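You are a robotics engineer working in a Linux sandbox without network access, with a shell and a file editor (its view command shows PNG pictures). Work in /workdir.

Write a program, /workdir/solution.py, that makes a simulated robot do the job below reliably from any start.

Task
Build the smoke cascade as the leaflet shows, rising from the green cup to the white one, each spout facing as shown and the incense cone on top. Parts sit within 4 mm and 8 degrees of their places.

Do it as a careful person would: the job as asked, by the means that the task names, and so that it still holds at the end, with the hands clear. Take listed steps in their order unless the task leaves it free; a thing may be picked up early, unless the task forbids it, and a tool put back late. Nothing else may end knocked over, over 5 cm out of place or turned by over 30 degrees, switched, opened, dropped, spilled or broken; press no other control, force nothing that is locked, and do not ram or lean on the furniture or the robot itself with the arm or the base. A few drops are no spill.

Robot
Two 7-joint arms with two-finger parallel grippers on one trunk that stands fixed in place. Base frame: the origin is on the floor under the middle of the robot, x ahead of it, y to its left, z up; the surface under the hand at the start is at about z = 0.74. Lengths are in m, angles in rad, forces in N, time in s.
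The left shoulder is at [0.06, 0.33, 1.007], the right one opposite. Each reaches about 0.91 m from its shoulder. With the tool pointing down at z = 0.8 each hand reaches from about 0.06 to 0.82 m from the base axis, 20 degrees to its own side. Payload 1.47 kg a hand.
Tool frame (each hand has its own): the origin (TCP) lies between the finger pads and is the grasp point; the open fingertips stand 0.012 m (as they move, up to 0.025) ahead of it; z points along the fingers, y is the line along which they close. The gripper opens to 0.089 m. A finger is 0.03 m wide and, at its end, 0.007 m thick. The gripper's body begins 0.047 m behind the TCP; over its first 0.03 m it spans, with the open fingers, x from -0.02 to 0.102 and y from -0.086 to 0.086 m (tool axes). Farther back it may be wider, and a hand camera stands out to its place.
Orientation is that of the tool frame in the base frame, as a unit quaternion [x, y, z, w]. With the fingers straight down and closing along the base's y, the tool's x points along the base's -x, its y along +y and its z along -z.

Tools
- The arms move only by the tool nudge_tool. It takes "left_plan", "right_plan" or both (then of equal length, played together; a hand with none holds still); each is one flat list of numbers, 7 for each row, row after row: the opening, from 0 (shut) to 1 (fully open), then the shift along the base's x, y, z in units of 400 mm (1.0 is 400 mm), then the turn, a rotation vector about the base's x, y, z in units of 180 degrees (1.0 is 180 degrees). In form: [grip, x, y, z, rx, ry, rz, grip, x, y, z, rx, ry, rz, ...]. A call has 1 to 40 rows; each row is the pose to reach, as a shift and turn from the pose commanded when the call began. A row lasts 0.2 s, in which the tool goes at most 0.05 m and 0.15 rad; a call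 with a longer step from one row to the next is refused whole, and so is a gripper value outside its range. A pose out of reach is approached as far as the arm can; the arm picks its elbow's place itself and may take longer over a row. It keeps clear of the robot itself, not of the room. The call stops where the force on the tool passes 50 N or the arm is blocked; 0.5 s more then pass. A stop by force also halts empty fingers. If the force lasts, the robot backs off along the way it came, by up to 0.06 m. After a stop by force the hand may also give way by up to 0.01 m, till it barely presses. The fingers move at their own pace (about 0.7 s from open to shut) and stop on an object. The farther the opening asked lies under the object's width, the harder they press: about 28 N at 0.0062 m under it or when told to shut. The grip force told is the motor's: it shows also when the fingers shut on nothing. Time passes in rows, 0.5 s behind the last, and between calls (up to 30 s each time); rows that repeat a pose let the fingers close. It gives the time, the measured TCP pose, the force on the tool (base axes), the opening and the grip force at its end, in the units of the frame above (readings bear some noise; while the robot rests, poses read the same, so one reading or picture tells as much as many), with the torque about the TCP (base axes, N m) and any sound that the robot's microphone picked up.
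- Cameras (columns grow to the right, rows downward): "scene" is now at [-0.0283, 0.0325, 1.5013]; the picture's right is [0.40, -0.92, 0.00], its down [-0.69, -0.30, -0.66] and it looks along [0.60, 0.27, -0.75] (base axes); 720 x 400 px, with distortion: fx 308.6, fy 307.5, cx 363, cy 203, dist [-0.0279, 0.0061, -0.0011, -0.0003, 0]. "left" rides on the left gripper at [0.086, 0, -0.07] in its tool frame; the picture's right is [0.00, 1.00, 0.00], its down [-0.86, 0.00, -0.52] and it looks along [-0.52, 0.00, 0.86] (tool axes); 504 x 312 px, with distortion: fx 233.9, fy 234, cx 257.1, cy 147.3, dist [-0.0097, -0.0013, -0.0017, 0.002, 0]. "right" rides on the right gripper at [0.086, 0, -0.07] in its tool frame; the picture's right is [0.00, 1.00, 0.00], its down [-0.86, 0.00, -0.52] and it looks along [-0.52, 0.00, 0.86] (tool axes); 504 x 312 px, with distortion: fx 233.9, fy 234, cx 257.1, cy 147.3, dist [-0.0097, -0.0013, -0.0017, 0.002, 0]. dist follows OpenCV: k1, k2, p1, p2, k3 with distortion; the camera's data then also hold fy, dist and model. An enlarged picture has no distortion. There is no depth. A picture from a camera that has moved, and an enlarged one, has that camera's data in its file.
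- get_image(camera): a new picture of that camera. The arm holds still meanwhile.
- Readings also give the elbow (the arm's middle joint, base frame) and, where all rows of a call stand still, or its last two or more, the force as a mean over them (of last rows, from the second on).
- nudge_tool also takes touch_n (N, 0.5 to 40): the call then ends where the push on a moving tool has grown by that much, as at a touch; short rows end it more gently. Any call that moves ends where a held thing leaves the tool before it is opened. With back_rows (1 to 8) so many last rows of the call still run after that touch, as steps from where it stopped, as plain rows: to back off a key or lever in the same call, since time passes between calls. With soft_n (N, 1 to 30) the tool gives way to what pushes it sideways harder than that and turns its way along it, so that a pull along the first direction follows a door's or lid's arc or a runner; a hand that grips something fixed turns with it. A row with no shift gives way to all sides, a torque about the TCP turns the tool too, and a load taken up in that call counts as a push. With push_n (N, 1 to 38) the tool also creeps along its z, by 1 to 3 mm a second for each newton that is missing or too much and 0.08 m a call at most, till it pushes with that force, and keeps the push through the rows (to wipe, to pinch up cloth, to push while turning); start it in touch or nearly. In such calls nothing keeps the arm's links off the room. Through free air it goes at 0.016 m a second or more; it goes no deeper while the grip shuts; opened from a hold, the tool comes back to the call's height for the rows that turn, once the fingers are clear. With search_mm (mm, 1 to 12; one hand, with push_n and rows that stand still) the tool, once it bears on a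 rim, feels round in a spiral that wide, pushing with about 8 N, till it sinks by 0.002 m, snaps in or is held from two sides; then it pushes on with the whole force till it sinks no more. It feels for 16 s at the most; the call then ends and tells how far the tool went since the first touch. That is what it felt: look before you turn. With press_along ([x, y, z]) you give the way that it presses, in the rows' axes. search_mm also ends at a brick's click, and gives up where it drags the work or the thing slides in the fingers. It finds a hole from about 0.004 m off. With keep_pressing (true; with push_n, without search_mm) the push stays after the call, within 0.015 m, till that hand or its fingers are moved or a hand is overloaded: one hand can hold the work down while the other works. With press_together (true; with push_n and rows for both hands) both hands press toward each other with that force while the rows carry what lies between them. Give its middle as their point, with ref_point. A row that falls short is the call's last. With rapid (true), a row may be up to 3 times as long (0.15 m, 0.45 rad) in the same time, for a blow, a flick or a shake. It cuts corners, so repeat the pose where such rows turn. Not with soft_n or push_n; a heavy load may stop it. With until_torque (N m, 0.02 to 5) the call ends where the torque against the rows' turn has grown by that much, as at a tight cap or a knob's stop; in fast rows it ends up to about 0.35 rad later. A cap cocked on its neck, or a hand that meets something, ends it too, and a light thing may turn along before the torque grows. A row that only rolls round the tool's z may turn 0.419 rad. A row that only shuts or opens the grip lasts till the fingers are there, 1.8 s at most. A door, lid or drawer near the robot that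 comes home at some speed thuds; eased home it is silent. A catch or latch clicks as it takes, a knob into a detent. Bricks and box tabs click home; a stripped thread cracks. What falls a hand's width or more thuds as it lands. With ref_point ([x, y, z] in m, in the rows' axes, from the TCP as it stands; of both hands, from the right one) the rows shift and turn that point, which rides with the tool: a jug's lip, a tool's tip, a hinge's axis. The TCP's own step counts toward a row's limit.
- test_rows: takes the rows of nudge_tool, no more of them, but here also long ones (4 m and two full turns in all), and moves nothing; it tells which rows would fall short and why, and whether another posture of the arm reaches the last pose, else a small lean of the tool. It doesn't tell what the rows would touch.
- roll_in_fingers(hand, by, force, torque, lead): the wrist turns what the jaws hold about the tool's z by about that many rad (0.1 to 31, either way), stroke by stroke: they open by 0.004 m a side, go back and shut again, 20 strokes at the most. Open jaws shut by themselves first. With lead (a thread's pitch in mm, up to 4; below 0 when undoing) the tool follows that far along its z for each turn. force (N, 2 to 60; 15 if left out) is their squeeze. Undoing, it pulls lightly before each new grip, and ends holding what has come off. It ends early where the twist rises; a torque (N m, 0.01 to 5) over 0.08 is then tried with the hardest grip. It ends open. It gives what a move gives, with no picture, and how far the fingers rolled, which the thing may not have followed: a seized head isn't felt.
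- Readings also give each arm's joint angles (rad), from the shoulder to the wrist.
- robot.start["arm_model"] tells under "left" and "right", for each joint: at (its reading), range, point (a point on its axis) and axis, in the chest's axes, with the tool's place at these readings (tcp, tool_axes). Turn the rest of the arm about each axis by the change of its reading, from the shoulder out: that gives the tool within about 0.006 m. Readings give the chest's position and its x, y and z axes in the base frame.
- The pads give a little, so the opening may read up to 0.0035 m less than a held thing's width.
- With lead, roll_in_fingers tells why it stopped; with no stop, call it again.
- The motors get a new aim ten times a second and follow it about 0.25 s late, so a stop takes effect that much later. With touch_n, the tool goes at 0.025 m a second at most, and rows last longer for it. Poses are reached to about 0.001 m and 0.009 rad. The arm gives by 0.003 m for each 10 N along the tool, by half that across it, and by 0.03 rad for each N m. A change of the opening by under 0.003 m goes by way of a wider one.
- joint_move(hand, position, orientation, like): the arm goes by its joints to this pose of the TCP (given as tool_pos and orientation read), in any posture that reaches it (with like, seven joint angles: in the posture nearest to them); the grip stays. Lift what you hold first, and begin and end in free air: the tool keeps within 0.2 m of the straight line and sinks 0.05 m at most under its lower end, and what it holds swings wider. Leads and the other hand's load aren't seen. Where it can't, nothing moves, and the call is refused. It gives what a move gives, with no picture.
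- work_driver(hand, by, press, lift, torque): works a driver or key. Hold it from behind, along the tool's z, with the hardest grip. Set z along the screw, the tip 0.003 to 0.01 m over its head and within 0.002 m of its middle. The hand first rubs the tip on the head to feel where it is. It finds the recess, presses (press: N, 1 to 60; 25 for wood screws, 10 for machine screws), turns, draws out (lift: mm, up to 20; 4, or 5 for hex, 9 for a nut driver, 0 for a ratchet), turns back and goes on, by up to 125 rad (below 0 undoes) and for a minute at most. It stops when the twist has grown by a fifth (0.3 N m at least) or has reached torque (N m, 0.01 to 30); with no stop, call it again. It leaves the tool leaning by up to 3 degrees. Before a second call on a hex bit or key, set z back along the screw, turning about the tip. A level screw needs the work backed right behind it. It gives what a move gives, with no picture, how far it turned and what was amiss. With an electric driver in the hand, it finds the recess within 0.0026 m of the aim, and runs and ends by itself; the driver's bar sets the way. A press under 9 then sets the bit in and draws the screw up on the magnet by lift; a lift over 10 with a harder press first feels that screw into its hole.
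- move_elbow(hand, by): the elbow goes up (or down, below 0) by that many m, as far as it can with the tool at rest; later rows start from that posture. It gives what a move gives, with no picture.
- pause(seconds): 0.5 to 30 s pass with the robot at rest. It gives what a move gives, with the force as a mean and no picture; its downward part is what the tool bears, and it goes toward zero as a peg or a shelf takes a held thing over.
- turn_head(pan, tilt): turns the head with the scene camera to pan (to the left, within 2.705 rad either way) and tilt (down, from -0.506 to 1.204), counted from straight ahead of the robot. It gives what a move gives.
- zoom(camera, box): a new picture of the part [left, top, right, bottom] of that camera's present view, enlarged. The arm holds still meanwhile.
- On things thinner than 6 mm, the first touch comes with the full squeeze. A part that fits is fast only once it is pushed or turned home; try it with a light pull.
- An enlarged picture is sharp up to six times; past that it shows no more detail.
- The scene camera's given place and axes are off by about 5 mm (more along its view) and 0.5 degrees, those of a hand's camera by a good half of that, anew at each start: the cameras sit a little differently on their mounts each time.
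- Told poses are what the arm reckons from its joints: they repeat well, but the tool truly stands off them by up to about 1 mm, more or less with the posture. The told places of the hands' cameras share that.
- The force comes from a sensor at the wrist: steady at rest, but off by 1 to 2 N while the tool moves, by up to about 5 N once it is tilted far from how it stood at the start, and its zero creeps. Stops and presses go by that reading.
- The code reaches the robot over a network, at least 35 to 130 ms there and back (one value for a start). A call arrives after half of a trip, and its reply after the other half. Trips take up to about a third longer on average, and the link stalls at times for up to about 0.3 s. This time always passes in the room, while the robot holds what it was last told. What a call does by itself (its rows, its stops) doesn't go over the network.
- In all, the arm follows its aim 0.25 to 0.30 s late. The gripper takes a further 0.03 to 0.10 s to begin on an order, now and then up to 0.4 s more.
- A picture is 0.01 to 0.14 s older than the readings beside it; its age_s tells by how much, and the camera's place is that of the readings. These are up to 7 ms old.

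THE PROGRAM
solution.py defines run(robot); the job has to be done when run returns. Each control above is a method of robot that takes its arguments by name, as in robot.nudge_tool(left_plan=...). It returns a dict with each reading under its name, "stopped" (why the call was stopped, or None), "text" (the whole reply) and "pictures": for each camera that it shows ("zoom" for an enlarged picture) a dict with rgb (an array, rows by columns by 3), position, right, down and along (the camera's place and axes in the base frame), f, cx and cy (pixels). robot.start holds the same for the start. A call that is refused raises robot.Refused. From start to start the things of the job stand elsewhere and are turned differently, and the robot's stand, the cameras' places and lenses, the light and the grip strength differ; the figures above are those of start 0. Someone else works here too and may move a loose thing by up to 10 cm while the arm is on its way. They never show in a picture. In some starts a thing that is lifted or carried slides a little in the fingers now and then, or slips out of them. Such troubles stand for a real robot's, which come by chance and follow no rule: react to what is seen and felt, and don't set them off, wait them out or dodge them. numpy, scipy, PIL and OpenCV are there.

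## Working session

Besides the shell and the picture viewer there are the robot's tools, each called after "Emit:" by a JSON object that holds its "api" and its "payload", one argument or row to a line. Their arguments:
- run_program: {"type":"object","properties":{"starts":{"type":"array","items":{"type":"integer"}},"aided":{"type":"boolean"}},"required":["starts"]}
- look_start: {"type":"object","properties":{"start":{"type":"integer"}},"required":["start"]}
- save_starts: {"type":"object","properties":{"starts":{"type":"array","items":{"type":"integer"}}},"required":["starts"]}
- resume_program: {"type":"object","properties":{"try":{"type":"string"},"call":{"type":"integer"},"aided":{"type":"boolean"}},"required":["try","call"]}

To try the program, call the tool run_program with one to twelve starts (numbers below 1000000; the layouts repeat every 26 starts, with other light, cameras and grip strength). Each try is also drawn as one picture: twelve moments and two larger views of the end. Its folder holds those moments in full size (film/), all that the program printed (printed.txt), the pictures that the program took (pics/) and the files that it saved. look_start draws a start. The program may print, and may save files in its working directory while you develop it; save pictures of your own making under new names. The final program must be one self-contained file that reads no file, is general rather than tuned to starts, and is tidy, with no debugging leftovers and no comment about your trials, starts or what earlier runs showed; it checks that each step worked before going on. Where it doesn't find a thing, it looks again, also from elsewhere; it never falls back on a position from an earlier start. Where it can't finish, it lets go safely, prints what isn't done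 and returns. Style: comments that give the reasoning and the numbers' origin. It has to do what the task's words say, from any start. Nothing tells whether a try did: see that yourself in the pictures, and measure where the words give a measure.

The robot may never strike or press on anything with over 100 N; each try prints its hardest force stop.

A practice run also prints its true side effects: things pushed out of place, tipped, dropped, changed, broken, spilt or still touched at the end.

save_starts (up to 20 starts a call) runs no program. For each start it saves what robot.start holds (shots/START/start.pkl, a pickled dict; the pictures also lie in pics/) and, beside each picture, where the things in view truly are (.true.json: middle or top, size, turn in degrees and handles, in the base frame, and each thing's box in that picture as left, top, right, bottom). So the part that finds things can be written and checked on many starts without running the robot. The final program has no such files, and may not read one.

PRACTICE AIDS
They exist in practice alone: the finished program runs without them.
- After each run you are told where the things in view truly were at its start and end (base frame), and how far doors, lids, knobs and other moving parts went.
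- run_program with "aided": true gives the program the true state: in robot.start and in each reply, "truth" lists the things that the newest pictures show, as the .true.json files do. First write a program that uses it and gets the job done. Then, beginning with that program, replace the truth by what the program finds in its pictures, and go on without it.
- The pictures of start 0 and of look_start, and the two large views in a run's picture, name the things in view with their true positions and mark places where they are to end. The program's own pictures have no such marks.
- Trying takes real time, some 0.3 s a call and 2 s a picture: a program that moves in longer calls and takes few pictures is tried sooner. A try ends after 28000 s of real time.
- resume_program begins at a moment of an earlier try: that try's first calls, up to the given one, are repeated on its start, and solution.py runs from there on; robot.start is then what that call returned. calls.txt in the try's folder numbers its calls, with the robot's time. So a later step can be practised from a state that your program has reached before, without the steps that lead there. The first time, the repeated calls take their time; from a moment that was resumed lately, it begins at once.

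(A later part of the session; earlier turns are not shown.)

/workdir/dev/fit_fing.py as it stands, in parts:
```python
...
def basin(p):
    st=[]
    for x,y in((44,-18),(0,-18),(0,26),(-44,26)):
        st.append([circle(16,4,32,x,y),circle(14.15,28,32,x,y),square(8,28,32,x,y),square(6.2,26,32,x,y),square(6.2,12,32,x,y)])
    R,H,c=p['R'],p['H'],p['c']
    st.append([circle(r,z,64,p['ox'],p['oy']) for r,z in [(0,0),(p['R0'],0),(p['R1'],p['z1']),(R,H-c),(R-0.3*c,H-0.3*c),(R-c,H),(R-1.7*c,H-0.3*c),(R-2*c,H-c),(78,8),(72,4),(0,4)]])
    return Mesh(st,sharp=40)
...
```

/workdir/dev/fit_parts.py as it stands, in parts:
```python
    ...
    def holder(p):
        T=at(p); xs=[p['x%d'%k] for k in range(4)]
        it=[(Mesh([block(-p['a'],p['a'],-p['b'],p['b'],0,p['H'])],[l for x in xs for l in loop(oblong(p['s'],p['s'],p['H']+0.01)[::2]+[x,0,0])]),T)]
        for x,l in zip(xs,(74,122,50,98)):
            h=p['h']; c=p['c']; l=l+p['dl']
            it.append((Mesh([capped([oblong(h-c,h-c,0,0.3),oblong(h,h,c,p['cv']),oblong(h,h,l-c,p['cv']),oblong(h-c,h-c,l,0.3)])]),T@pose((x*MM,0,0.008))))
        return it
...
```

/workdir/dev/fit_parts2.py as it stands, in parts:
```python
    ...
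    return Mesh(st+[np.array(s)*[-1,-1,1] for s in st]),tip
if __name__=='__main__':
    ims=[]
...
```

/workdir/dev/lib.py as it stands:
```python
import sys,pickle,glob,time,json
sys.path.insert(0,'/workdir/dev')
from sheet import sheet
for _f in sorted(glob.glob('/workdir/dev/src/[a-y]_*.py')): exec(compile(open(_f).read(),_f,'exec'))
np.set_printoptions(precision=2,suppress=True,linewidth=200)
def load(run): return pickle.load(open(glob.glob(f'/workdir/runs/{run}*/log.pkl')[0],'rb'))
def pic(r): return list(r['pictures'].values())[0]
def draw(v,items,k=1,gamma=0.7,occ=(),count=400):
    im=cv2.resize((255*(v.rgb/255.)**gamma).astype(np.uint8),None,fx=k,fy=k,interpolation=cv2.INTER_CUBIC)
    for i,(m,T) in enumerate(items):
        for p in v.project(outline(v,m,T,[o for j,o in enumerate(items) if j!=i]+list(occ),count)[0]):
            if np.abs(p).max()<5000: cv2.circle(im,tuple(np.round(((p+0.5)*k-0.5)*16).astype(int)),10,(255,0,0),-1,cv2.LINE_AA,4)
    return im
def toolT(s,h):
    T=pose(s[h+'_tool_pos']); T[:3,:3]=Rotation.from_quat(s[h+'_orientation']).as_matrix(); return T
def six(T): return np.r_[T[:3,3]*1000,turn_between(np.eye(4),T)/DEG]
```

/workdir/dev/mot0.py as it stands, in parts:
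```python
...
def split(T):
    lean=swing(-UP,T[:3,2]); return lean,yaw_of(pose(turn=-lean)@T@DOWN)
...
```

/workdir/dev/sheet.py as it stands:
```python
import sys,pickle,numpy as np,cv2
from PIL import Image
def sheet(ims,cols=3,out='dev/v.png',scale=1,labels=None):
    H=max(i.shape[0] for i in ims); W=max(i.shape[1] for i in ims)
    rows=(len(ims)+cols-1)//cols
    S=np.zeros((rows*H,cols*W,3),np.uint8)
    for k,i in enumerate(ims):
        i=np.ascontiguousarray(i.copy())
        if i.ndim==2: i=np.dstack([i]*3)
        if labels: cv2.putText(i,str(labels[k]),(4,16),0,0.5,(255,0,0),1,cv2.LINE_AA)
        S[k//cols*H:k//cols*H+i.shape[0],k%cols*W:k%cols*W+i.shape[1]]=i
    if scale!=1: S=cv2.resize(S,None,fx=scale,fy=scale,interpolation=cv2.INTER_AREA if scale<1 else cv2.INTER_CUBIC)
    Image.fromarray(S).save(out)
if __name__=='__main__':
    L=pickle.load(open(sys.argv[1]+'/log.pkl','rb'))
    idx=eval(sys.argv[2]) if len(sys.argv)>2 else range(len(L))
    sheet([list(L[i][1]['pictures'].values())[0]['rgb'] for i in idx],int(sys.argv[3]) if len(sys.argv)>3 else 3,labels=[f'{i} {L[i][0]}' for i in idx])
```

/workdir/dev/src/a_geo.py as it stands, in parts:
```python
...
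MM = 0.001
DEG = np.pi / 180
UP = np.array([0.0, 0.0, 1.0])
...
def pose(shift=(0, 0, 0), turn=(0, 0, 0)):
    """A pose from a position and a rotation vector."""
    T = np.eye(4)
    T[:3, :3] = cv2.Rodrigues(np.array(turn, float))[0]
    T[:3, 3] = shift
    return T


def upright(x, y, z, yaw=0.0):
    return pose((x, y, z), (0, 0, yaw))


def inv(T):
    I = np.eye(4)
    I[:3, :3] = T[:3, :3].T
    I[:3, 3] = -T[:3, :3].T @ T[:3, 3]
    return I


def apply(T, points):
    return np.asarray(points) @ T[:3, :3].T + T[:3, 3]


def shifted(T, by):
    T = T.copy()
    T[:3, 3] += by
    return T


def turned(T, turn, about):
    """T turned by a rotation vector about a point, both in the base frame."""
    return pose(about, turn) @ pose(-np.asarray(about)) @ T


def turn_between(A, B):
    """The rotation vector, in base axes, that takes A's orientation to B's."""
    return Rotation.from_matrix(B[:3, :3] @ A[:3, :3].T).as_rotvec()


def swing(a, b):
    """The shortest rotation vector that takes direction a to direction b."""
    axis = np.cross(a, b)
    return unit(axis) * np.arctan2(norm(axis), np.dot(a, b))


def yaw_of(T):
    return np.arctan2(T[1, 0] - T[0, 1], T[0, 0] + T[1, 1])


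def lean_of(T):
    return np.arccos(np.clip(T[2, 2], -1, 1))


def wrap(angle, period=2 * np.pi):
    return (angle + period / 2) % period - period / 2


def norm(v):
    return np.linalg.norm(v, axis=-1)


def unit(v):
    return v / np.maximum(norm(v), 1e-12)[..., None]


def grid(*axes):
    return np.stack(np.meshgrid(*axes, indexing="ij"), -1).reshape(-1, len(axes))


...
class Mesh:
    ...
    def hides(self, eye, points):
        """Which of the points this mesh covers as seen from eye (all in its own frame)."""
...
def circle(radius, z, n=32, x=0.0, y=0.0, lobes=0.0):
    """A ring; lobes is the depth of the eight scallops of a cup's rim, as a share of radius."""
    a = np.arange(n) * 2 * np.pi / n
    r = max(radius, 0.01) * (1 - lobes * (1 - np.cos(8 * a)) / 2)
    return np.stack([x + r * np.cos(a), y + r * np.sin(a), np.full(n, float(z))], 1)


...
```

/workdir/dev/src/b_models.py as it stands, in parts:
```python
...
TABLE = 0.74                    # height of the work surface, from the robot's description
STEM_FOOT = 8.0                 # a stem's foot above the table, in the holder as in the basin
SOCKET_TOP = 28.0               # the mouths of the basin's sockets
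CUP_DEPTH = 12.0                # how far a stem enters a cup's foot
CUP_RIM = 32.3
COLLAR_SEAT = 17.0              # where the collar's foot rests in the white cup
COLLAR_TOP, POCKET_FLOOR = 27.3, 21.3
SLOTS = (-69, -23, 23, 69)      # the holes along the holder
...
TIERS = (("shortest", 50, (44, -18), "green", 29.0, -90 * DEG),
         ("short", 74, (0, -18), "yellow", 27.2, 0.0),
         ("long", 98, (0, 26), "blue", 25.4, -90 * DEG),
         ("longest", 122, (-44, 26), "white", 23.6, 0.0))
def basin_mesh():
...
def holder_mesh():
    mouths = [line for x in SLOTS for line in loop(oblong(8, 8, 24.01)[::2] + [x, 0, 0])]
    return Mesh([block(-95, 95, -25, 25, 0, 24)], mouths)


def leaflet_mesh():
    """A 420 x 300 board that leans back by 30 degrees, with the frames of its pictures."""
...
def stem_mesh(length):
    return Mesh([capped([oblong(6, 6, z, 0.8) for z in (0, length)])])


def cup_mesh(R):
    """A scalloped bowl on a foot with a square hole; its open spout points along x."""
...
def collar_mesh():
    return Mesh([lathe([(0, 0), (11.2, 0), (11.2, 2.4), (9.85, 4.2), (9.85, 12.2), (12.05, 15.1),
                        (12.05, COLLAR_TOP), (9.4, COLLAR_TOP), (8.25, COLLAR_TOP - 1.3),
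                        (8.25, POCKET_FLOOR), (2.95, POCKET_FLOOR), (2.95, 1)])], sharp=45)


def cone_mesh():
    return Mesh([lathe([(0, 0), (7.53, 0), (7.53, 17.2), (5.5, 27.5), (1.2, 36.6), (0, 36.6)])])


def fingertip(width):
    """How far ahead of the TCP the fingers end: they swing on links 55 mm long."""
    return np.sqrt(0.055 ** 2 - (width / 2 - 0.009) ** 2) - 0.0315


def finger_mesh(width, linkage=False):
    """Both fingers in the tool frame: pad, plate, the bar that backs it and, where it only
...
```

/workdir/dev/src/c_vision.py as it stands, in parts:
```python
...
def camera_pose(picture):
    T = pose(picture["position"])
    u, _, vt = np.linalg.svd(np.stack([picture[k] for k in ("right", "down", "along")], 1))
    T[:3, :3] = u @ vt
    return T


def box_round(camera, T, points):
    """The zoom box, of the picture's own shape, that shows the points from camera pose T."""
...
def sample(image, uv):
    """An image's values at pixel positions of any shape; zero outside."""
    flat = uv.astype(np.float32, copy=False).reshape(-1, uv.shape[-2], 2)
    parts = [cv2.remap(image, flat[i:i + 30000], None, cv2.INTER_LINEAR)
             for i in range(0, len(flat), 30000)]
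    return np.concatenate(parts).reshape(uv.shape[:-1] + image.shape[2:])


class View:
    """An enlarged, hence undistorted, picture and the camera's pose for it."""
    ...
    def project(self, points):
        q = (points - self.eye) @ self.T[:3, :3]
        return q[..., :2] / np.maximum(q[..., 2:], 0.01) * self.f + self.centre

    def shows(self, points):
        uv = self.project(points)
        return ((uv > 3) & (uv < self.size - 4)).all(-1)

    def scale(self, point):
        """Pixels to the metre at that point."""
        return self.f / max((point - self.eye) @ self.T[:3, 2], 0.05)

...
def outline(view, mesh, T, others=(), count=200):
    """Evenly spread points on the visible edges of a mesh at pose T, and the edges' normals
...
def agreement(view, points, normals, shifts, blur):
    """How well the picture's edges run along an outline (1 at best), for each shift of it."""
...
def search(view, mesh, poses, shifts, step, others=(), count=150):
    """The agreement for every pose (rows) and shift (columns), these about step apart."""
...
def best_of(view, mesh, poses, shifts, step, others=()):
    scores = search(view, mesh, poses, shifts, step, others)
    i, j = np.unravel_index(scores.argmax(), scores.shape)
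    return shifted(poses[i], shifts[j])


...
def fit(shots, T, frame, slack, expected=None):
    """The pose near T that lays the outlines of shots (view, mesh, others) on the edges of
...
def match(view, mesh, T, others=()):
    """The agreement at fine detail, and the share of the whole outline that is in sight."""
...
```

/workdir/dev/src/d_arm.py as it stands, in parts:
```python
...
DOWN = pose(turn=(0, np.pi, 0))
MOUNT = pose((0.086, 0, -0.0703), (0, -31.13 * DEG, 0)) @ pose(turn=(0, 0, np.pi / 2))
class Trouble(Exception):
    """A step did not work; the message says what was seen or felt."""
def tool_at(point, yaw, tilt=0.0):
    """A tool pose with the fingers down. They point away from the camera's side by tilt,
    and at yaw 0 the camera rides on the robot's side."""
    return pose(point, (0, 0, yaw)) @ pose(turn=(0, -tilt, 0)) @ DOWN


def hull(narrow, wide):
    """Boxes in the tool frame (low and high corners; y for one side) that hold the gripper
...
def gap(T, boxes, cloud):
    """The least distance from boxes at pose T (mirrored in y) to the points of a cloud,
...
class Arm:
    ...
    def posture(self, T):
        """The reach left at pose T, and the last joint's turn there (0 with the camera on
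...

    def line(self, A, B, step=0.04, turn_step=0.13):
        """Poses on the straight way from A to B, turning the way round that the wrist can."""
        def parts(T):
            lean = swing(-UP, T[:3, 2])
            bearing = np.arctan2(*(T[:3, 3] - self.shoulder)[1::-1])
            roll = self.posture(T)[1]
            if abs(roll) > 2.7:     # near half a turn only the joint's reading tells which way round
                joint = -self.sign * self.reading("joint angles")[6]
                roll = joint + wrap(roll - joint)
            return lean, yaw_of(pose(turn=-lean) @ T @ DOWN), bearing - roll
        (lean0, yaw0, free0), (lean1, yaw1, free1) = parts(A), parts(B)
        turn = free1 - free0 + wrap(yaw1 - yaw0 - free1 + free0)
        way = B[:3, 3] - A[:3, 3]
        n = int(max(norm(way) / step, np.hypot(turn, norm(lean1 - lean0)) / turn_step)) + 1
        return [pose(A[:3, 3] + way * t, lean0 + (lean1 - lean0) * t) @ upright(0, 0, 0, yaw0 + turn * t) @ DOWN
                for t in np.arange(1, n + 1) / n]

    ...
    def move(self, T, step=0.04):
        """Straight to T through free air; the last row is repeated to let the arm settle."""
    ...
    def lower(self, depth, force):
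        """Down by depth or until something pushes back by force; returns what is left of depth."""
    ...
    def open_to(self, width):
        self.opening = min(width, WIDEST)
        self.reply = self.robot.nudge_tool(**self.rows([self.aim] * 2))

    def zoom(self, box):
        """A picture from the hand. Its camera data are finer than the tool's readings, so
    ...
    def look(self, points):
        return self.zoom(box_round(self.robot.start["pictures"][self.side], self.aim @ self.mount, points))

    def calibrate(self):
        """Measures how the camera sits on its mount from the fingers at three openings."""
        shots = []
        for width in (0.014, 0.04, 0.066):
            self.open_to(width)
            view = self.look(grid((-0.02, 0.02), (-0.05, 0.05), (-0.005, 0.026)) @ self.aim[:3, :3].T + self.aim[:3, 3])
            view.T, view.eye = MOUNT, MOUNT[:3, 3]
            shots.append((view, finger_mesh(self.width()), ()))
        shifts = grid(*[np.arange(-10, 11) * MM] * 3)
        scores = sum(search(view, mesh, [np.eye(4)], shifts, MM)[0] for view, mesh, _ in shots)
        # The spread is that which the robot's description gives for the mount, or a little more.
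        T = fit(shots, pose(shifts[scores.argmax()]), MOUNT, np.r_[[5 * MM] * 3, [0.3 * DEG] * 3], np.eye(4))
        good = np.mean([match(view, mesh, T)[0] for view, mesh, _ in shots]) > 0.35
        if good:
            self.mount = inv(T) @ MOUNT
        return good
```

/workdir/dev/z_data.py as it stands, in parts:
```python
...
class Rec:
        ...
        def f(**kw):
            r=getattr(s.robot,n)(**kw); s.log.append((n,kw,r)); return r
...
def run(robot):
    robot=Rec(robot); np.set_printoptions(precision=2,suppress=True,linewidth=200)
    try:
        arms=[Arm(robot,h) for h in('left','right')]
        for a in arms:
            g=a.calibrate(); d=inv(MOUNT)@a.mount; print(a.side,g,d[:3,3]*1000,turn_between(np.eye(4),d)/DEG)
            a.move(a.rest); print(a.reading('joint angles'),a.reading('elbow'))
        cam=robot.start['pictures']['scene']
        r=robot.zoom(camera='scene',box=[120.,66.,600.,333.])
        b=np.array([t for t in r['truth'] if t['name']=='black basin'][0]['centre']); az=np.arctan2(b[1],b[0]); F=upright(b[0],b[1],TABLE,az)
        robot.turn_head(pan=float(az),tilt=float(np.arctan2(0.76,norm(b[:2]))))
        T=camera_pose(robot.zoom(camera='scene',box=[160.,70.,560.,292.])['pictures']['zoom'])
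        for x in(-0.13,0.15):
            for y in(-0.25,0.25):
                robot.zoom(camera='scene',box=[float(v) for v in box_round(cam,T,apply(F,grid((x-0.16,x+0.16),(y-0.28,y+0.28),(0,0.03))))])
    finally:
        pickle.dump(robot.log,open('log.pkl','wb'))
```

```bash
cd /workdir/dev; cat > t1.py <<'EOF'
from lib import *
ims=[]
for n in (26,28,32,33,35,39,42,45,47,49,50,29):
    L=load(f'012_start{n}'); Z=[r for k,a,r in L if k=='zoom' and a['camera']=='scene']
    ims.append(pic(Z[1])['rgb'])
sheet(ims,3,'v.png',0.7)
L=load('012_start45'); sheet([pic(r)['rgb'] for k,a,r in L if k=='zoom' and a['camera']=='scene'][2:],2,'v2.png')
EOF
python3 t1.py
```

```text
(no output)
```

View /workdir/dev/v.png

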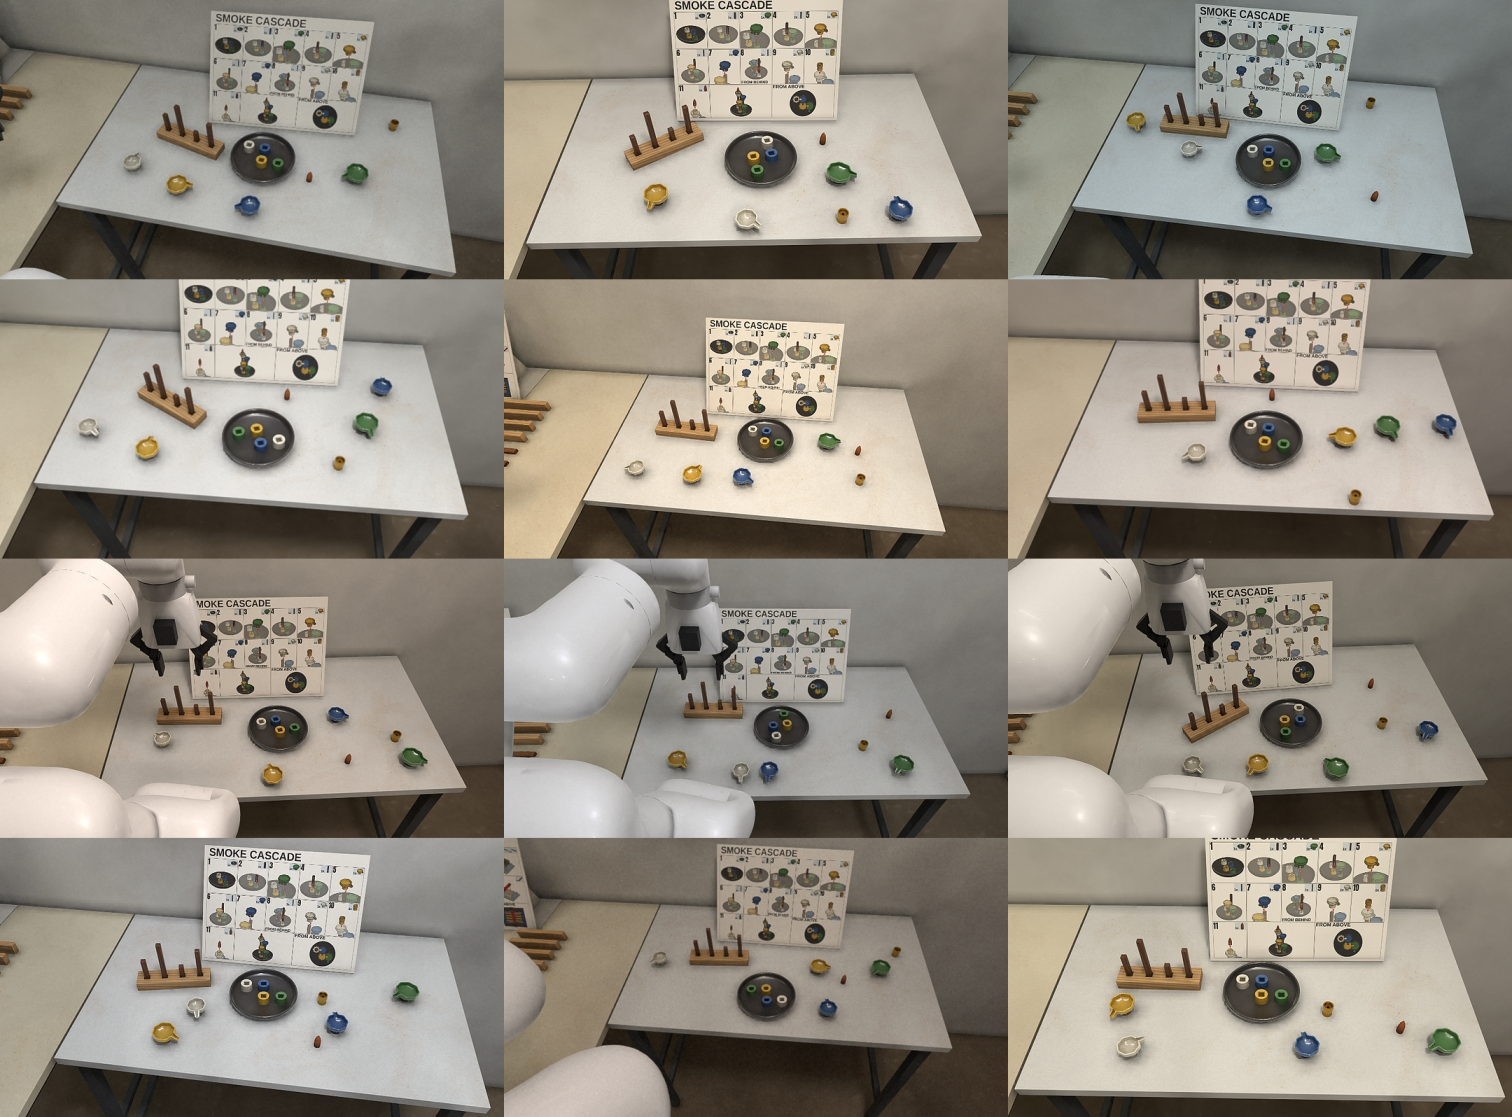

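View /workdir/dev/v2.png

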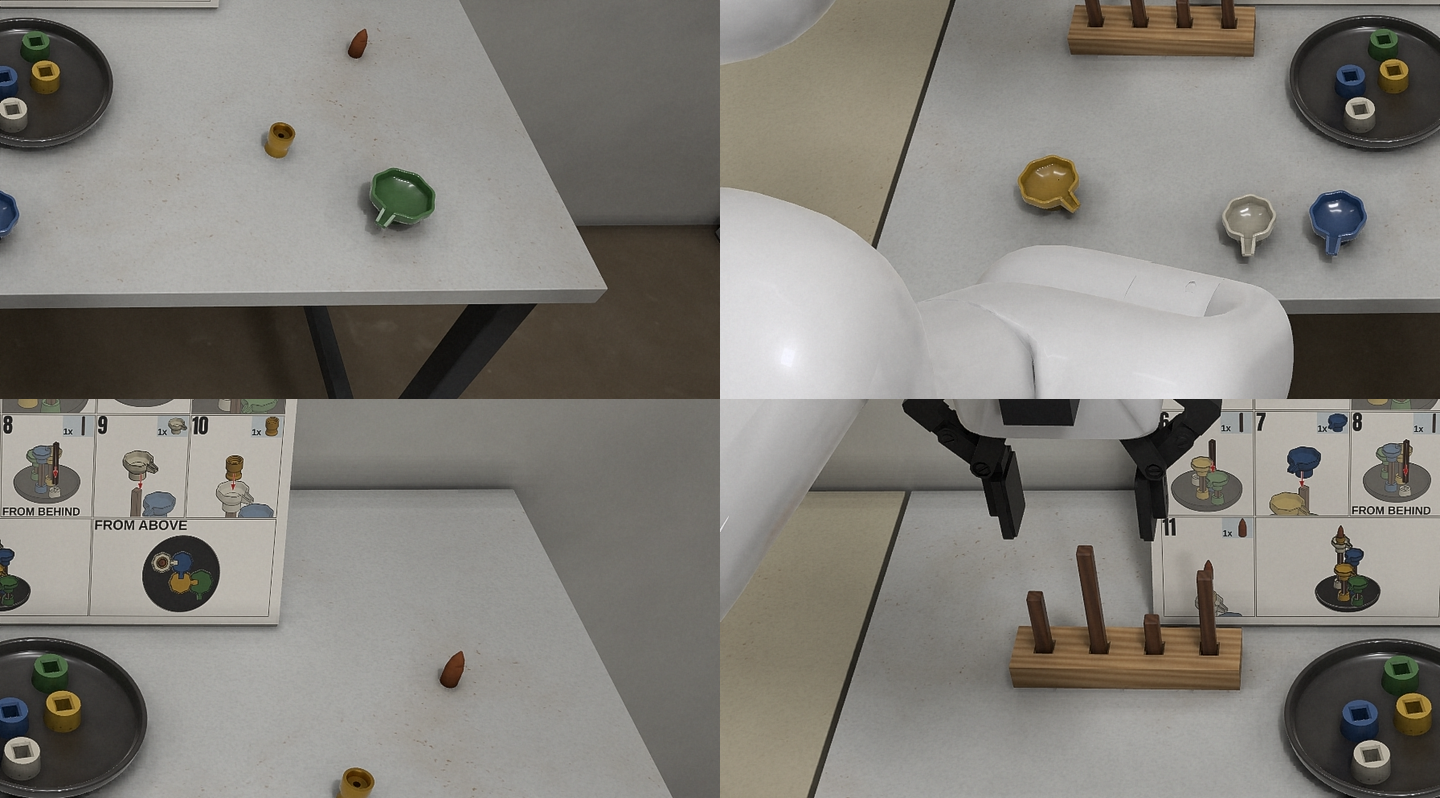

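```bash
cd /workdir/dev/src
sed -i 's/np.arange(-10, 11) \* MM/np.arange(-13, 14) * MM/' d_arm.py
cat > e_bench.py <<'EOF'


# ---------------------------------------------------------------- the things on the table

class Thing:
    """period is the turn after which it looks the same (0 if it is round); step and turns
    are the spacing and the number of yaws of the search for it; tint is its colour."""

    def __init__(self, name, mesh, period, step, turns, tint, spacing=2.5 * MM):
        self.name, self.mesh, self.period, self.tint = name, mesh, period, np.array(tint)
        self.step, self.yaws = step * MM, np.arange(turns) * period / turns
        self.skin = mesh.cloud(spacing)
        self.corners = grid(*zip(mesh.V.min(0), mesh.V.max(0)))
        self.radius = norm(self.corners - self.corners.mean(0)).max()
        self.rests = [np.eye(4)]    # the ways it can stand or lie on a table
        self.pose = None            # None while it is not known, or in a hand
        self.doubt = 0.0            # how far off the pose may be
        self.on = None              # the thing that carries it

    def middle(self, T=None):
        return apply(self.pose if T is None else T, self.corners.mean(0))


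def level_grid(reach, step):
    steps = np.arange(-round(reach / step), round(reach / step) + 1) * step
    return grid(steps, steps, [0.0])


def colour(view, points):
    """The median colour at those points, as logarithms of red, green and blue."""
    points = points[view.shows(points)]
    return np.log(np.median(sample(view.rgb, view.project(points)), 0) + 5) if len(points) else np.zeros(3)


def tint(view, thing, T, others):
    """Brightness, redness and blueness of a thing at pose T against the table round it,
    which takes out the light and the camera's cast."""
    points = apply(T, thing.skin[::len(thing.skin) // 60 + 1])
    for mesh, place in [(thing.mesh, T), *others]:
        points = points[~mesh.hides(apply(inv(place), view.eye), apply(inv(place), points))]
    ring = circle(1, 0) * (thing.radius + 0.02) + [*thing.middle(T)[:2], TABLE]
    r, g, b = colour(view, points) - colour(view, ring)
    return np.array([g, r - g, b - g])


class Bench:
    """What stands where, and how that is read from pictures."""

    def __init__(self):
        self.basin = Thing("basin", basin_mesh(), 2 * np.pi, 6, 24, (0, 0, 0))
        self.leaflet = Thing("leaflet", leaflet_mesh(), 2 * np.pi, 10, 120, (0, 0, 0), 6 * MM)
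        self.holder = Thing("stem holder", holder_mesh(), np.pi, 6, 45, (0, 0, 0))
        self.stems = [Thing(f"{tier[0]} stem", stem_mesh(tier[1]), np.pi / 2, 3, 4, (0, 0, 0)) for tier in TIERS]
        self.cups = [Thing(f"{tier[3]} cup", cup_mesh(tier[4]), 2 * np.pi, 3.5, 8, (0, 0, 0)) for tier in TIERS]
        self.collar = Thing("collar", collar_mesh(), 0, 2.5, 1, (0, 0, 0))
        self.cone = Thing("incense cone", cone_mesh(), 0, 2.5, 1, (0, 0, 0))
        self.things = [self.basin, self.leaflet, self.holder, *self.stems, *self.cups, self.collar, self.cone]

    def known(self, but=()):
        return [t for t in self.things if t.pose is not None and t not in but]

    def carried_by(self, thing):
        return [thing] + [t for other in self.things if other.on is thing for t in self.carried_by(other)]

    def set(self, thing, T, doubt):
        """A new pose for a thing; what it carries goes with it."""
        for other in self.carried_by(thing)[1:]:
            other.pose, other.doubt = T @ inv(thing.pose) @ other.pose, doubt
        thing.pose, thing.doubt = T, doubt

    def cloud(self, but=()):
        return np.vstack([np.zeros((0, 4))] + [np.column_stack([apply(t.pose, t.skin), np.full(len(t.skin), t.doubt)])
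                                               for t in self.known(but)])

    def blockers(self, view, thing, T):
        """The meshes that may hide some of a thing at pose T. What it carries goes with it."""
        ray, found = thing.middle(T) - view.eye, list(view.fingers)
        for other in self.known([thing]):
            place = T @ inv(thing.pose) @ other.pose if other in self.carried_by(thing) else other.pose
            to = other.middle(place) - view.eye
            if norm(to - ray * np.clip(to @ ray / (ray @ ray), 0, 1)) < thing.radius + other.radius:
                found.append((other.mesh, place))
        return found

    def settle(self, view, thing, T, reach, turn):
        """The best pose on the same level within reach and turn of T, and its match."""
        others, pixel = self.blockers(view, thing, T), 1 / view.scale(thing.middle(T))
        round_ = not thing.period and abs(T[2, 2]) > 0.9
        about = T[:3, 3] if abs(T[2, 2]) > 0.9 else thing.middle(T)
        while True:
            step = max(reach / 6, pixel, 0.8 * MM)
            turns = np.linspace(-turn, turn, 1 if round_ else 2 * int(turn * thing.radius / step / 2 + 1) + 1)
            start, T = T, best_of(view, thing.mesh, [turned(T, UP * a, about) for a in turns * (not round_)],
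                                  level_grid(reach, step), step, others)
            about = apply(T @ inv(start), about)
            others = self.blockers(view, thing, T)
            if step > reach / 6:
                break
            reach, turn = 1.5 * step, min(turn, 3 * step / thing.radius)
        slack = np.array([5 * MM, 5 * MM, 0.2 * MM, 0.1 * DEG, 0.1 * DEG, 0 if round_ else 5 * DEG])
        T = fit([(view, thing.mesh, others)], T, pose(about), slack)
        return T, *match(view, thing.mesh, T, others)

    def candidates(self, view, thing, centre, reach):
        """Poses on the table within reach of centre where the picture's edges suit the thing."""
        cells = level_grid(reach, thing.step) + [*centre[:2], TABLE]
        cells = cells[view.shows(cells + UP * 0.015) & (norm((cells - centre)[:, :2]) < reach)]
        # Within a tile the thing is seen from nearly the same side, so one outline will do.
        tiles = np.unique(np.round(cells[:, :2] / (0.4 * (view.eye[2] - TABLE))), axis=0, return_inverse=True)[1]
        poses = [upright(0, 0, 0, yaw) @ rest for rest in thing.rests for yaw in thing.yaws]
        best, which = np.zeros(len(cells)), np.zeros(len(cells), int)
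        for tile in (tiles.ravel() == k for k in np.unique(tiles)):
            middle = cells[tile].mean(0)
            scores = search(view, thing.mesh, [shifted(T, middle) for T in poses], cells[tile] - middle, thing.step, count=100)
            best[tile], which[tile] = scores.max(0), scores.argmax(0)
        while len(best) and best.max() > 0.2:
            k = best.argmax()
            yield shifted(poses[which[k]], cells[k]), best[k]
            best[norm(cells - cells[k]) < 0.5 * thing.radius] = 0
EOF
cd ..; cat > t2.py <<'EOF'
from lib import *
NAMES={'black basin':'basin','brass cone collar':'collar'}
def truths(L):
    th={}
    for k,a,r in L:
        for t in r.get('truth',[]):
            n=NAMES.get(t['name'],t['name'].replace(' spouted',''))
            c=np.array(t['centre']); y=t['yaw']*DEG
            if 'cup' in n: c=c-0.006*np.array([np.cos(y),np.sin(y),0])
            if n=='leaflet': y+=np.pi/2; c=c-0.09*np.array([np.cos(y),np.sin(y),0])
            th[n]=upright(c[0],c[1],t['foot_top_z'][0],y)
    return th
if __name__=='__main__':
  st={}
  for n in (26,28,32,33,35,39,42,45,47,49,50,29):
    L=load(f'012_start{n}'); Z=[r for k,a,r in L if k=='zoom' and a['camera']=='scene']; th=truths(L)
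    V=[View(pic(r),camera_pose(pic(r))) for r in Z]; B=Bench(); ims=[]
    for t in [B.basin,B.leaflet,B.holder,*B.cups,B.collar,B.cone]:
        t0=time.time(); out=[]
        for v in (V[1:2] if t.radius>0.08 else V[2:]):
            for T,s in itertools.islice(B.candidates(v,t,th['basin'][:3,3],0.55),3):
                T,m,share=B.settle(v,t,T,2*t.step,np.pi if t.radius<0.05 else 0.3 if t is B.basin else 0.06)
                out.append((m*min(1,share/0.7),s,T,tint(v,t,T,B.blockers(v,t,T)),share))
        out.sort(key=lambda o:-o[0])
        if t.name not in th: th[t.name]=out[0][2]
        good=[o for o in out if norm((o[2]-th[t.name])[:2,3])<0.03]; bad=[o for o in out if norm((o[2]-th[t.name])[:2,3])>=0.03]
        if good: B.set(t,good[0][2],0.01)
        g=good[0] if good else None
        st.setdefault(t.name,[]).append((n,g and np.r_[g[0],g[1],g[3],(g[2]-th[t.name])[:2,3]*1000,wrap(yaw_of(g[2])-yaw_of(th[t.name]),t.period or 1e-9)/DEG],bad and np.r_[bad[0][0],bad[0][1],bad[0][3]],time.time()-t0))
    if n in (26,50): sheet([draw(v,[(t.mesh,t.pose) for t in B.known()]) for v in V[1:5]],2,'v.png' if n==26 else 'v2.png')
  for k,l in st.items():
    G=np.array([g for n,g,b,t in l if g is not None]); print(k,'missing',[n for n,g,b,t in l if g is None],'time',round(np.mean([x[3] for x in l]),1)); print('  min',G.min(0),'\n  max',G.max(0))
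    bad=sorted([b for n,g,b,t in l if len(b)],key=lambda b:-b[0])[:2]; print('  bad',*bad)
EOF
time python3 t2.py
```

```text
basin missing [] time 1.0
  min [   0.63    0.7    -1.15    0.01   -0.1   -14.47  -10.11 -179.96] 
  max [  0.81   0.86  -1.04   0.08   0.    18.76   7.38 179.38]
  bad [ 0.32  0.4   0.01 -0.   -0.02] [ 0.31  0.38  0.07  0.02 -0.02]
leaflet missing [45, 50, 29] time 1.4
  min [ 0.61  0.71 -0.85 -0.01 -0.04 -8.35  0.   -0.83] 
  max [0.85 1.   0.14 0.04 0.   0.   3.04 0.  ]
  bad [ 0.84  0.99 -0.19  0.01 -0.01] [ 0.74  0.89 -0.21  0.01 -0.  ]
stem holder missing [] time 1.0
  min [  0.66   0.55  -0.61   0.17  -0.34  -7.49 -11.34  -0.86] 
  max [ 0.71  0.64 -0.4   0.24 -0.27  8.8   0.85  0.46]
  bad [ 0.51  0.54 -0.29  0.   -0.03] [ 0.49  0.52 -0.29  0.01 -0.01]
green cup missing [] time 3.1
  min [  0.64   0.47  -0.63  -0.34  -0.39 -18.98 -10.88  -5.47] 
  max [ 0.85  0.73 -0.51 -0.2  -0.24 13.08  7.93  3.61]
  bad [ 0.72  0.73 -0.42  0.17 -0.58] [ 0.69  0.57 -0.35  0.2  -0.68]
yellow cup missing [] time 2.8
  min [  0.76   0.55  -0.48   0.16  -0.72 -18.12 -11.02  -0.68] 
  max [ 0.85  0.76 -0.33  0.22 -0.54 12.12  5.52  0.99]
  bad [ 0.72  0.7  -0.71 -0.31 -0.36] [ 0.71  0.66 -0.7  -0.29 -0.37]
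blue cup missing [] time 2.8
  min [  0.34   0.51  -0.88  -0.32   0.27 -16.46  -9.26  -5.5 ] 
  max [  0.82   0.7   -0.79  -0.15   0.37  14.3    6.78 178.54]
  bad [ 0.8   0.62 -0.42  0.23 -0.8 ] [ 0.75  0.53 -0.42  0.21 -0.74]
white cup missing [] time 2.8
  min [  0.5    0.41  -0.29   0.01  -0.09 -15.35 -13.27  -1.  ] 
  max [ 0.76  0.67 -0.1   0.04 -0.05 12.5   5.74 17.97]
  bad [ 0.8   0.62 -0.87 -0.33  0.36] [ 0.78  0.62 -0.84 -0.3   0.33]
collar missing [] time 0.6
  min [  0.79   0.62  -0.62   0.16  -0.88 -19.21 -11.4   -0.  ] 
  max [ 0.84  0.8  -0.52  0.24 -0.54 14.47  7.62  0.  ]
  bad [ 0.49  0.69  1.02  0.14 -0.72] [ 0.47  0.64  0.01  0.24 -0.82]
incense cone missing [] time 0.5
  min [  0.84   0.86  -1.1    0.39  -0.48 -14.02 -11.1   -0.  ] 
  max [ 0.93  0.92 -0.91  0.5  -0.36 18.69  8.    0.  ]
  bad [ 0.73  0.53 -0.69  0.22 -0.49] [ 0.64  0.64 -1.06 -0.02  0.02]
real	3m16.331s
user	5m24.083s
sys	0m1.272s
```

View /workdir/dev/v2.png

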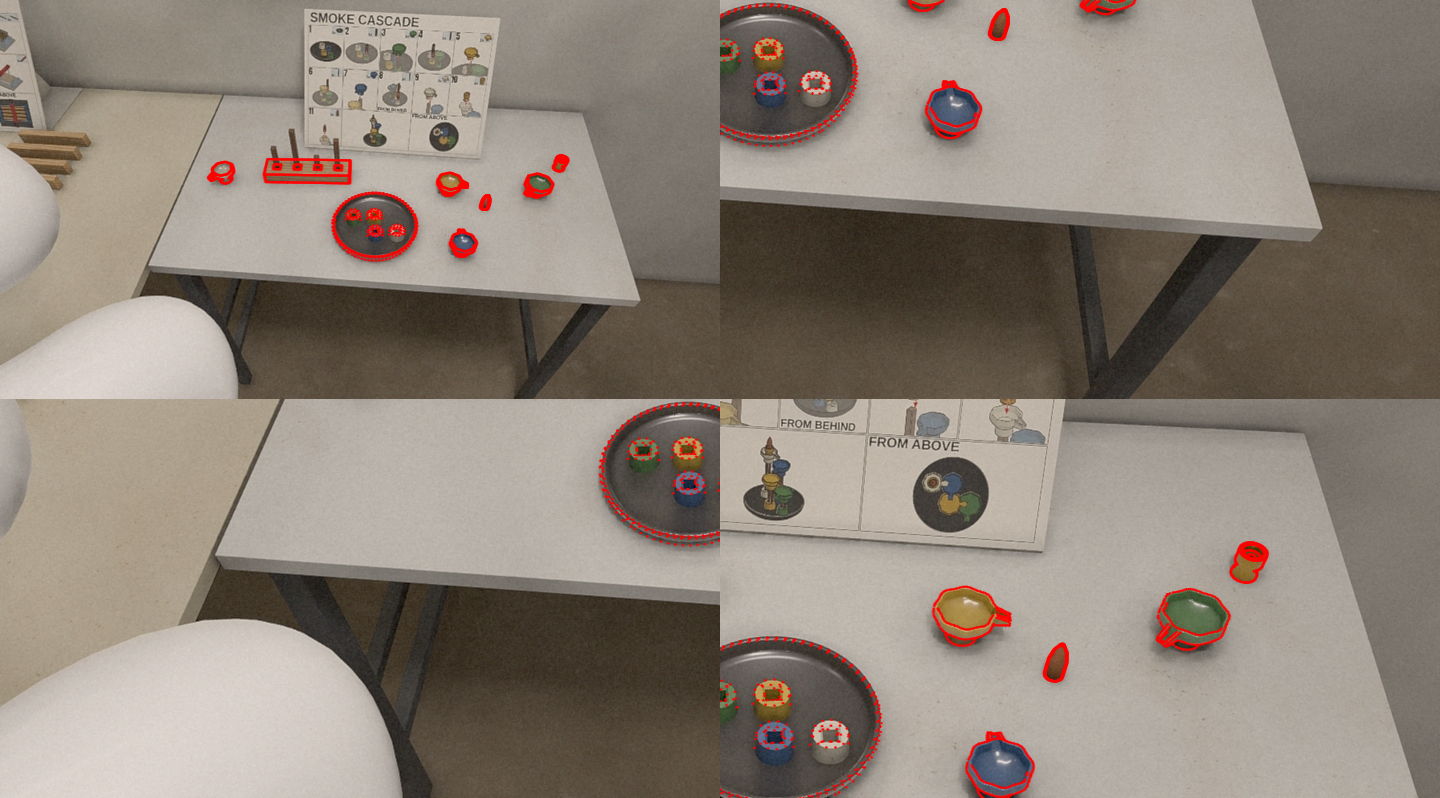

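```bash
cd /workdir/dev; cat > t1.py <<'EOF'
from t2 import *
for n in (26,45,50,29):
    L=load(f'012_start{n}'); Z=[r for k,a,r in L if k=='zoom' and a['camera']=='scene']; th=truths(L)
    print([t for k,a,r in L for t in r.get('truth',[]) if t['name']=='leaflet'][-1])
    V=[View(pic(r),camera_pose(pic(r))) for r in Z]; B=Bench(); t=B.leaflet
    for T,s in itertools.islice(B.candidates(V[1],t,th['basin'][:3,3],0.55),2):
        T,m,share=B.settle(V[1],t,T,2*t.step,0.06); print(six(T),s,m,six(th['leaflet']))
EOF
python3 t1.py
```

```text
{'name': 'leaflet', 'centre': [0.8, 0.086, 0.873], 'size': [0.42, 0.193, 0.265], 'yaw': -86.0, 'tilt': 0, 'foot_top_z': [0.74, 1.005]}
[364.93 114.14 740.     0.09   0.   179.62] 0.9584509134292603 0.46395424 [710.22  79.72 740.     0.     0.     4.  ]
[363.98 -15.44 740.     0.11  -0.   179.62] 0.8976768255233765 0.48353547 [710.22  79.72 740.     0.     0.     4.  ]
{'name': 'leaflet', 'centre': [0.659, 0.628, 0.873], 'size': [0.42, 0.193, 0.265], 'yaw': -46.0, 'tilt': 0, 'foot_top_z': [0.74, 1.005]}
[ 406.18  228.91  740.      0.      0.   -135.18] 0.8603793382644653 0.64421195 [594.26 565.48 740.     0.     0.    44.  ]
[ 319.73  315.97  740.     -0.     -0.   -135.26] 0.7983331680297852 0.5351224 [594.26 565.48 740.     0.     0.    44.  ]
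{'name': 'leaflet', 'centre': [0.912, 0.024, 0.873], 'size': [0.42, 0.193, 0.265], 'yaw': -91.0, 'tilt': 0, 'foot_top_z': [0.74, 1.005]}
[444.5    6.52 740.    -0.17   0.   179.94] 0.9868287444114685 0.61851484 [822.01  25.57 740.     0.     0.    -1.  ]
[444.59 107.21 740.    -0.17   0.   179.92] 0.9521098136901855 0.611311 [822.01  25.57 740.     0.     0.    -1.  ]
{'name': 'leaflet', 'centre': [0.802, -0.069, 0.873], 'size': [0.42, 0.193, 0.265], 'yaw': -89.0, 'tilt': 0, 'foot_top_z': [0.74, 1.005]}
[ 364.6    70.2   739.99   -0.18    0.01 -179.7 ] 0.8573001027107239 0.4076016 [712.01 -70.57 740.     0.     0.     1.  ]
[ 365.2   -57.23  740.     -0.2     0.   -179.7 ] 0.8052945137023926 0.4001882 [712.01 -70.57 740.     0.     0.     1.  ]
```

```bash
cd /workdir/dev/src
cat > e_bench.py <<'EOF'


# ---------------------------------------------------------------- the things on the table

class Thing:
    """period is the turn after which it looks the same (0 if it is round); step (mm) and turns
    are the spacing and the number of yaws of the search for it; for tint see tint()."""

    def __init__(self, name, mesh, period, step, turns, tint, spacing=2.5 * MM):
        self.name, self.mesh, self.period, self.tint = name, mesh, period, np.array(tint)
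        self.step, self.yaws = step * MM, np.arange(turns) * period / turns
        self.skin = mesh.cloud(spacing)
        self.corners = grid(*zip(mesh.V.min(0), mesh.V.max(0)))
        self.radius = norm(self.corners - self.corners.mean(0)).max()
        self.height = mesh.V[:, 2].max()
        self.rests = [np.eye(4)]    # the ways it can stand or lie on a table
        self.pose = None            # None while it is not known, or in a hand
        self.last = None            # where it was before that
        self.doubt = 0.0            # how far off the pose may be
        self.on = None              # the thing that carries it

    def middle(self, T=None):
        return apply(self.pose if T is None else T, self.corners.mean(0))

    def top(self, T=None):
        """The top of its axis while it stands, else its middle."""
        T = self.pose if T is None else T
        return apply(T, (0, 0, self.height)) if T[2, 2] > 0.9 else self.middle(T)

    def spins(self):
        """The turns about its own axis that make no difference."""
        return [upright(0, 0, 0, a) for a in np.arange(0, 6.28, self.period or np.pi / 8)]


class Part(Thing):
    def fits(self, support, seat, entry, push):
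        """It belongs at pose seat in the support's frame, which it enters by entry (mm);
        push (N) is the force that tells it is home."""
        self.support, self.seat, self.entry, self.push = support, seat, entry * MM, push

    def held_at(self, width, yaws, heights, offsets):
        """The holds to choose from, as (cost, tool pose in the part's frame), best first.
        The axis at one of the heights (mm) meets the pads 5 mm from the fingertips and one of
        the offsets (mm) from their middle. The tool tilts about the closing line only, since
        the pads would turn the part at any other tilt."""
        self.width, self.holds = width * MM, []
        for yaw, (rank, z), offset, tilt in itertools.product(
                yaws, enumerate(heights), offsets, (0, 8, -8, 16, -16, 24, -24, 33, -33)):
            T = tool_at((0, 0, z * MM), yaw, tilt * DEG) @ pose((offset * MM, 0, 5 * MM - fingertip(self.width)))
            self.holds.append((abs(tilt) / 10 + abs(offset) / 8 + rank, T))
        self.holds.sort(key=lambda hold: hold[0])

    def goal(self):
        T = self.support.pose @ self.seat
        return upright(*T[:3, 3], yaw_of(T))


def level_grid(reach, step):
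    steps = np.arange(-round(reach / step), round(reach / step) + 1) * step
    return grid(steps, steps, [0.0])


def colour(view, points):
    """The median colour at those points, as logarithms of red, green and blue."""
    points = points[view.shows(points)]
    return np.log(np.median(sample(view.rgb, view.project(points)), 0) + 5) if len(points) else np.zeros(3)


def in_sight(eye, points, blockers):
    seen = np.ones(len(points), bool)
    for mesh, T in blockers:
        seen &= ~mesh.hides(apply(inv(T), eye), apply(inv(T), points))
    return seen


def tint(view, thing, T, blockers):
    """Brightness, redness and blueness of a thing at pose T against the table round it,
    which takes out the light and the camera's cast."""
    points = apply(T, thing.skin[::len(thing.skin) // 80 + 1])
    ring = circle(1, 0) * (thing.radius + 0.02) + [*thing.middle(T)[:2], TABLE]
    r, g, b = (colour(view, points[in_sight(view.eye, points, [(thing.mesh, T), *blockers])])
               - colour(view, ring[in_sight(view.eye, ring, blockers)]))
    return np.array([g, r - g, b - g])


class Bench:
    """What stands where, and how that is read from pictures."""

    def __init__(self):
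        self.basin = Thing("basin", basin_mesh(), 2 * np.pi, 6, 24, (-1.1, 0.04, -0.05))
        self.leaflet = Thing("leaflet", leaflet_mesh(), 2 * np.pi, 10, 120, (-0.1, 0.02, -0.02), 6 * MM)
        self.holder = Thing("stem holder", holder_mesh(), np.pi, 6, 45, (-0.5, 0.2, -0.3))
        self.parts = []             # in the leaflet's order
        tints = (-0.57, -0.27, -0.31), (-0.4, 0.19, -0.63), (-0.83, -0.24, 0.32), (-0.2, 0.03, -0.07)
        for (name, length, (x, y), glaze, R, spout), cup_tint in zip(TIERS, tints):
            stem = Part(f"{name} stem", stem_mesh(length), np.pi / 2, 3, 4, (-1.1, 0.3, -0.25))
            stem.fits(self.basin, upright(x * MM, y * MM, STEM_FOOT * MM), SOCKET_TOP - STEM_FOOT, 6)
            stem.held_at(12, [0], (length - 10, length - 6), (0, 5, -5, 8, -8))
            cup = Part(f"{glaze} cup", cup_mesh(R), 2 * np.pi, 3.5, 8, cup_tint)
            cup.fits(stem, upright(0, 0, (length - CUP_DEPTH) * MM, spout), CUP_DEPTH, 6)
            # The pads lie on the flats between two scallops, as far from the spout as can be.
            cup.held_at(1.9 * R, np.array([1, -1, 7, 9]) * np.pi / 8, (24,), (0,))
            self.parts += [stem, cup]
        self.stems, self.cups = self.parts[0::2], self.parts[1::2]
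        collar = Part("collar", collar_mesh(), 0, 2.5, 1, (-0.57, 0.2, -0.7))
        collar.fits(cup, pose((0, 0, COLLAR_SEAT * MM)), CUP_RIM - COLLAR_SEAT, 3)
        collar.held_at(24, [0], (24, 26), (0, 5, -5, 8, -8))
        cone = Part("incense cone", cone_mesh(), 0, 2.5, 1, (-1.0, 0.45, -0.42))
        cone.fits(collar, pose((0, 0, POCKET_FLOOR * MM)), COLLAR_TOP - POCKET_FLOOR, 3)
        cone.held_at(15, [0], (14.5, 16.5), (0, 5, -5, 8, -8))
        self.parts += [collar, cone]
        self.things = [self.basin, self.leaflet, self.holder, *self.parts]

    def known(self, but=()):
        return [t for t in self.things if t.pose is not None and t not in but]

    def family(self, thing):
        """The thing and all that it carries."""
        return [thing] + [t for other in self.things if other.on is thing for t in self.family(other)]

    def set(self, thing, T, doubt):
        """A new pose for a thing; what it carries goes with it."""
        for other in self.family(thing)[1:]:
            other.pose, other.doubt = T @ inv(thing.pose) @ other.pose, doubt
        thing.pose, thing.doubt = T, doubt

    def cloud(self, but=()):
        """Points on all known things, with the doubt as a fourth column."""
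        clouds = [np.column_stack([apply(t.pose, t.skin), np.full(len(t.skin), t.doubt)]) for t in self.known(but)]
        return np.vstack(clouds + [np.zeros((0, 4))])

    def blockers(self, view, thing, T):
        """The meshes, with their poses, that may hide some of a thing at pose T."""
        ray, found, family = thing.middle(T) - view.eye, list(view.hand), self.family(thing)
        for other in self.known([thing]):
            place = T @ inv(thing.pose) @ other.pose if other in family else other.pose
            to = other.middle(place) - view.eye
            if norm(to - ray * np.clip(to @ ray / (ray @ ray), 0, 1)) < thing.radius + other.radius:
                found.append((other.mesh, place))
        return found

    def settle(self, view, thing, T, reach, turn):
        """The best pose on the same level within reach and turn of T, its match, and the
        share of it that is in sight."""
        if not thing.period and abs(T[2, 2]) > 0.9:
            turn = 0
        finest = max(0.8 * MM, 1 / view.scale(thing.middle(T)))
        while True:
            step = max(reach / 5, finest)
            n = int(np.ceil(turn * thing.radius / step / 2))
            poses = [turned(T, UP * turn * k / max(n, 1), thing.top(T)) for k in range(-n, n + 1)]
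            T = best_of(view, thing.mesh, poses, level_grid(reach, step), step, self.blockers(view, thing, T))
            if step == finest:
                break
            reach, turn = 1.5 * step, min(turn, 3 * step / thing.radius)
        # In a socket 0.2 mm wider all round, a part can lean by about a degree.
        lean = 0.7 * DEG if thing.on else 0
        slack = np.array([5 * MM, 5 * MM, 0, lean, lean, min(turn, 3 * DEG)])
        expected = turned(T, swing(T[:3, 2], UP), thing.top(T)) if thing.on else T
        others = self.blockers(view, thing, T)
        T = fit([(view, thing.mesh, others)], T, pose(thing.top(T)), slack, expected)
        return T, *match(view, thing.mesh, T, others)

    def faced(self, view, thing, T):
        """T, or the look-alike of it that the picture favours; None if the picture can't tell.
        The basin's sockets stand the same after half a turn, but for their colours; a cup is
        the same after an eighth of a turn, but for its spout."""
        others = self.blockers(view, thing, T)
        if thing is self.basin:
            rims = [apply(T, circle(11.5, SOCKET_TOP, 16, *tier[2]) * MM) for tier in TIERS[1:3]]
            r, _, b = np.subtract(*[colour(view, rim[in_sight(view.eye, rim, others)]) for rim in rims])
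            if r - b < -0.3:        # the yellow socket's place is bluer than the blue one's
                return self.settle(view, thing, T @ upright(0, 8 * MM, 0, np.pi), 3 * MM, DEG)[0]
            return T if r - b > 0.3 or len(self.family(thing)) > 1 else None
        if thing in self.cups and T[2, 2] > 0.9:
            poses = [T @ upright(0, 0, 0, k * np.pi / 4) for k in range(8)]
            scores = []
            for P in poses:
                points, normals = outline(view, thing.mesh, P, others, 800)
                spout = (apply(inv(P), points)[:, 0] > thing.corners[:, 1].max() + MM) & view.shows(points)
                scores.append(spout.sum() > 8 and agreement(view, points[spout], normals[spout], np.zeros((1, 3)),
                                                            0.4 * MM * view.scale(T[:3, 3]))[0])
            second, first = np.argsort(scores)[-2:]
            return poses[first] if scores[first] > max(scores[second] + 0.15, 0.3) else None
        return T

    def track(self, view, thing):
        """Brings a thing's pose up to date from a hand's picture; False if it isn't seen there."""
        rough = thing.doubt > 5 * MM
        turn = min(0.6, max(3 * thing.doubt, 4 * MM) / thing.radius)
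        T, score, share = self.settle(view, thing, thing.pose, max(1.5 * thing.doubt, 4 * MM), turn)
        if score < GOOD or share < (0.5 if rough else 0.1):
            return False
        if rough:
            T = self.faced(view, thing, T)
        if T is not None:
            self.set(thing, T, max(0.5 * MM, 1.5 / view.scale(thing.middle(T))))
        return T is not None

    def candidates(self, view, thing, centre, reach):
        """Poses on the table within reach of centre where the picture's edges suit the thing."""
        cells = level_grid(reach, thing.step) + [*centre[:2], TABLE]
        cells = cells[view.shows(cells + UP * 0.015) & (norm((cells - centre)[:, :2]) < reach)]
        # Within a tile the thing is seen from nearly the same side, so one outline will do.
        tiles = np.unique(np.round(cells[:, :2] / (0.4 * (view.eye[2] - TABLE))), axis=0, return_inverse=True)[1]
        poses = [upright(0, 0, 0, yaw) @ rest for rest in thing.rests for yaw in thing.yaws]
        if thing is self.leaflet:   # it faces the robot
            poses = [T for T in poses if T[:2, 0] @ unit(centre[:2]) > 0.6]
        best, which = np.zeros(len(cells)), np.zeros(len(cells), int)
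        for tile in (tiles.ravel() == k for k in np.unique(tiles)):
            middle = cells[tile].mean(0)
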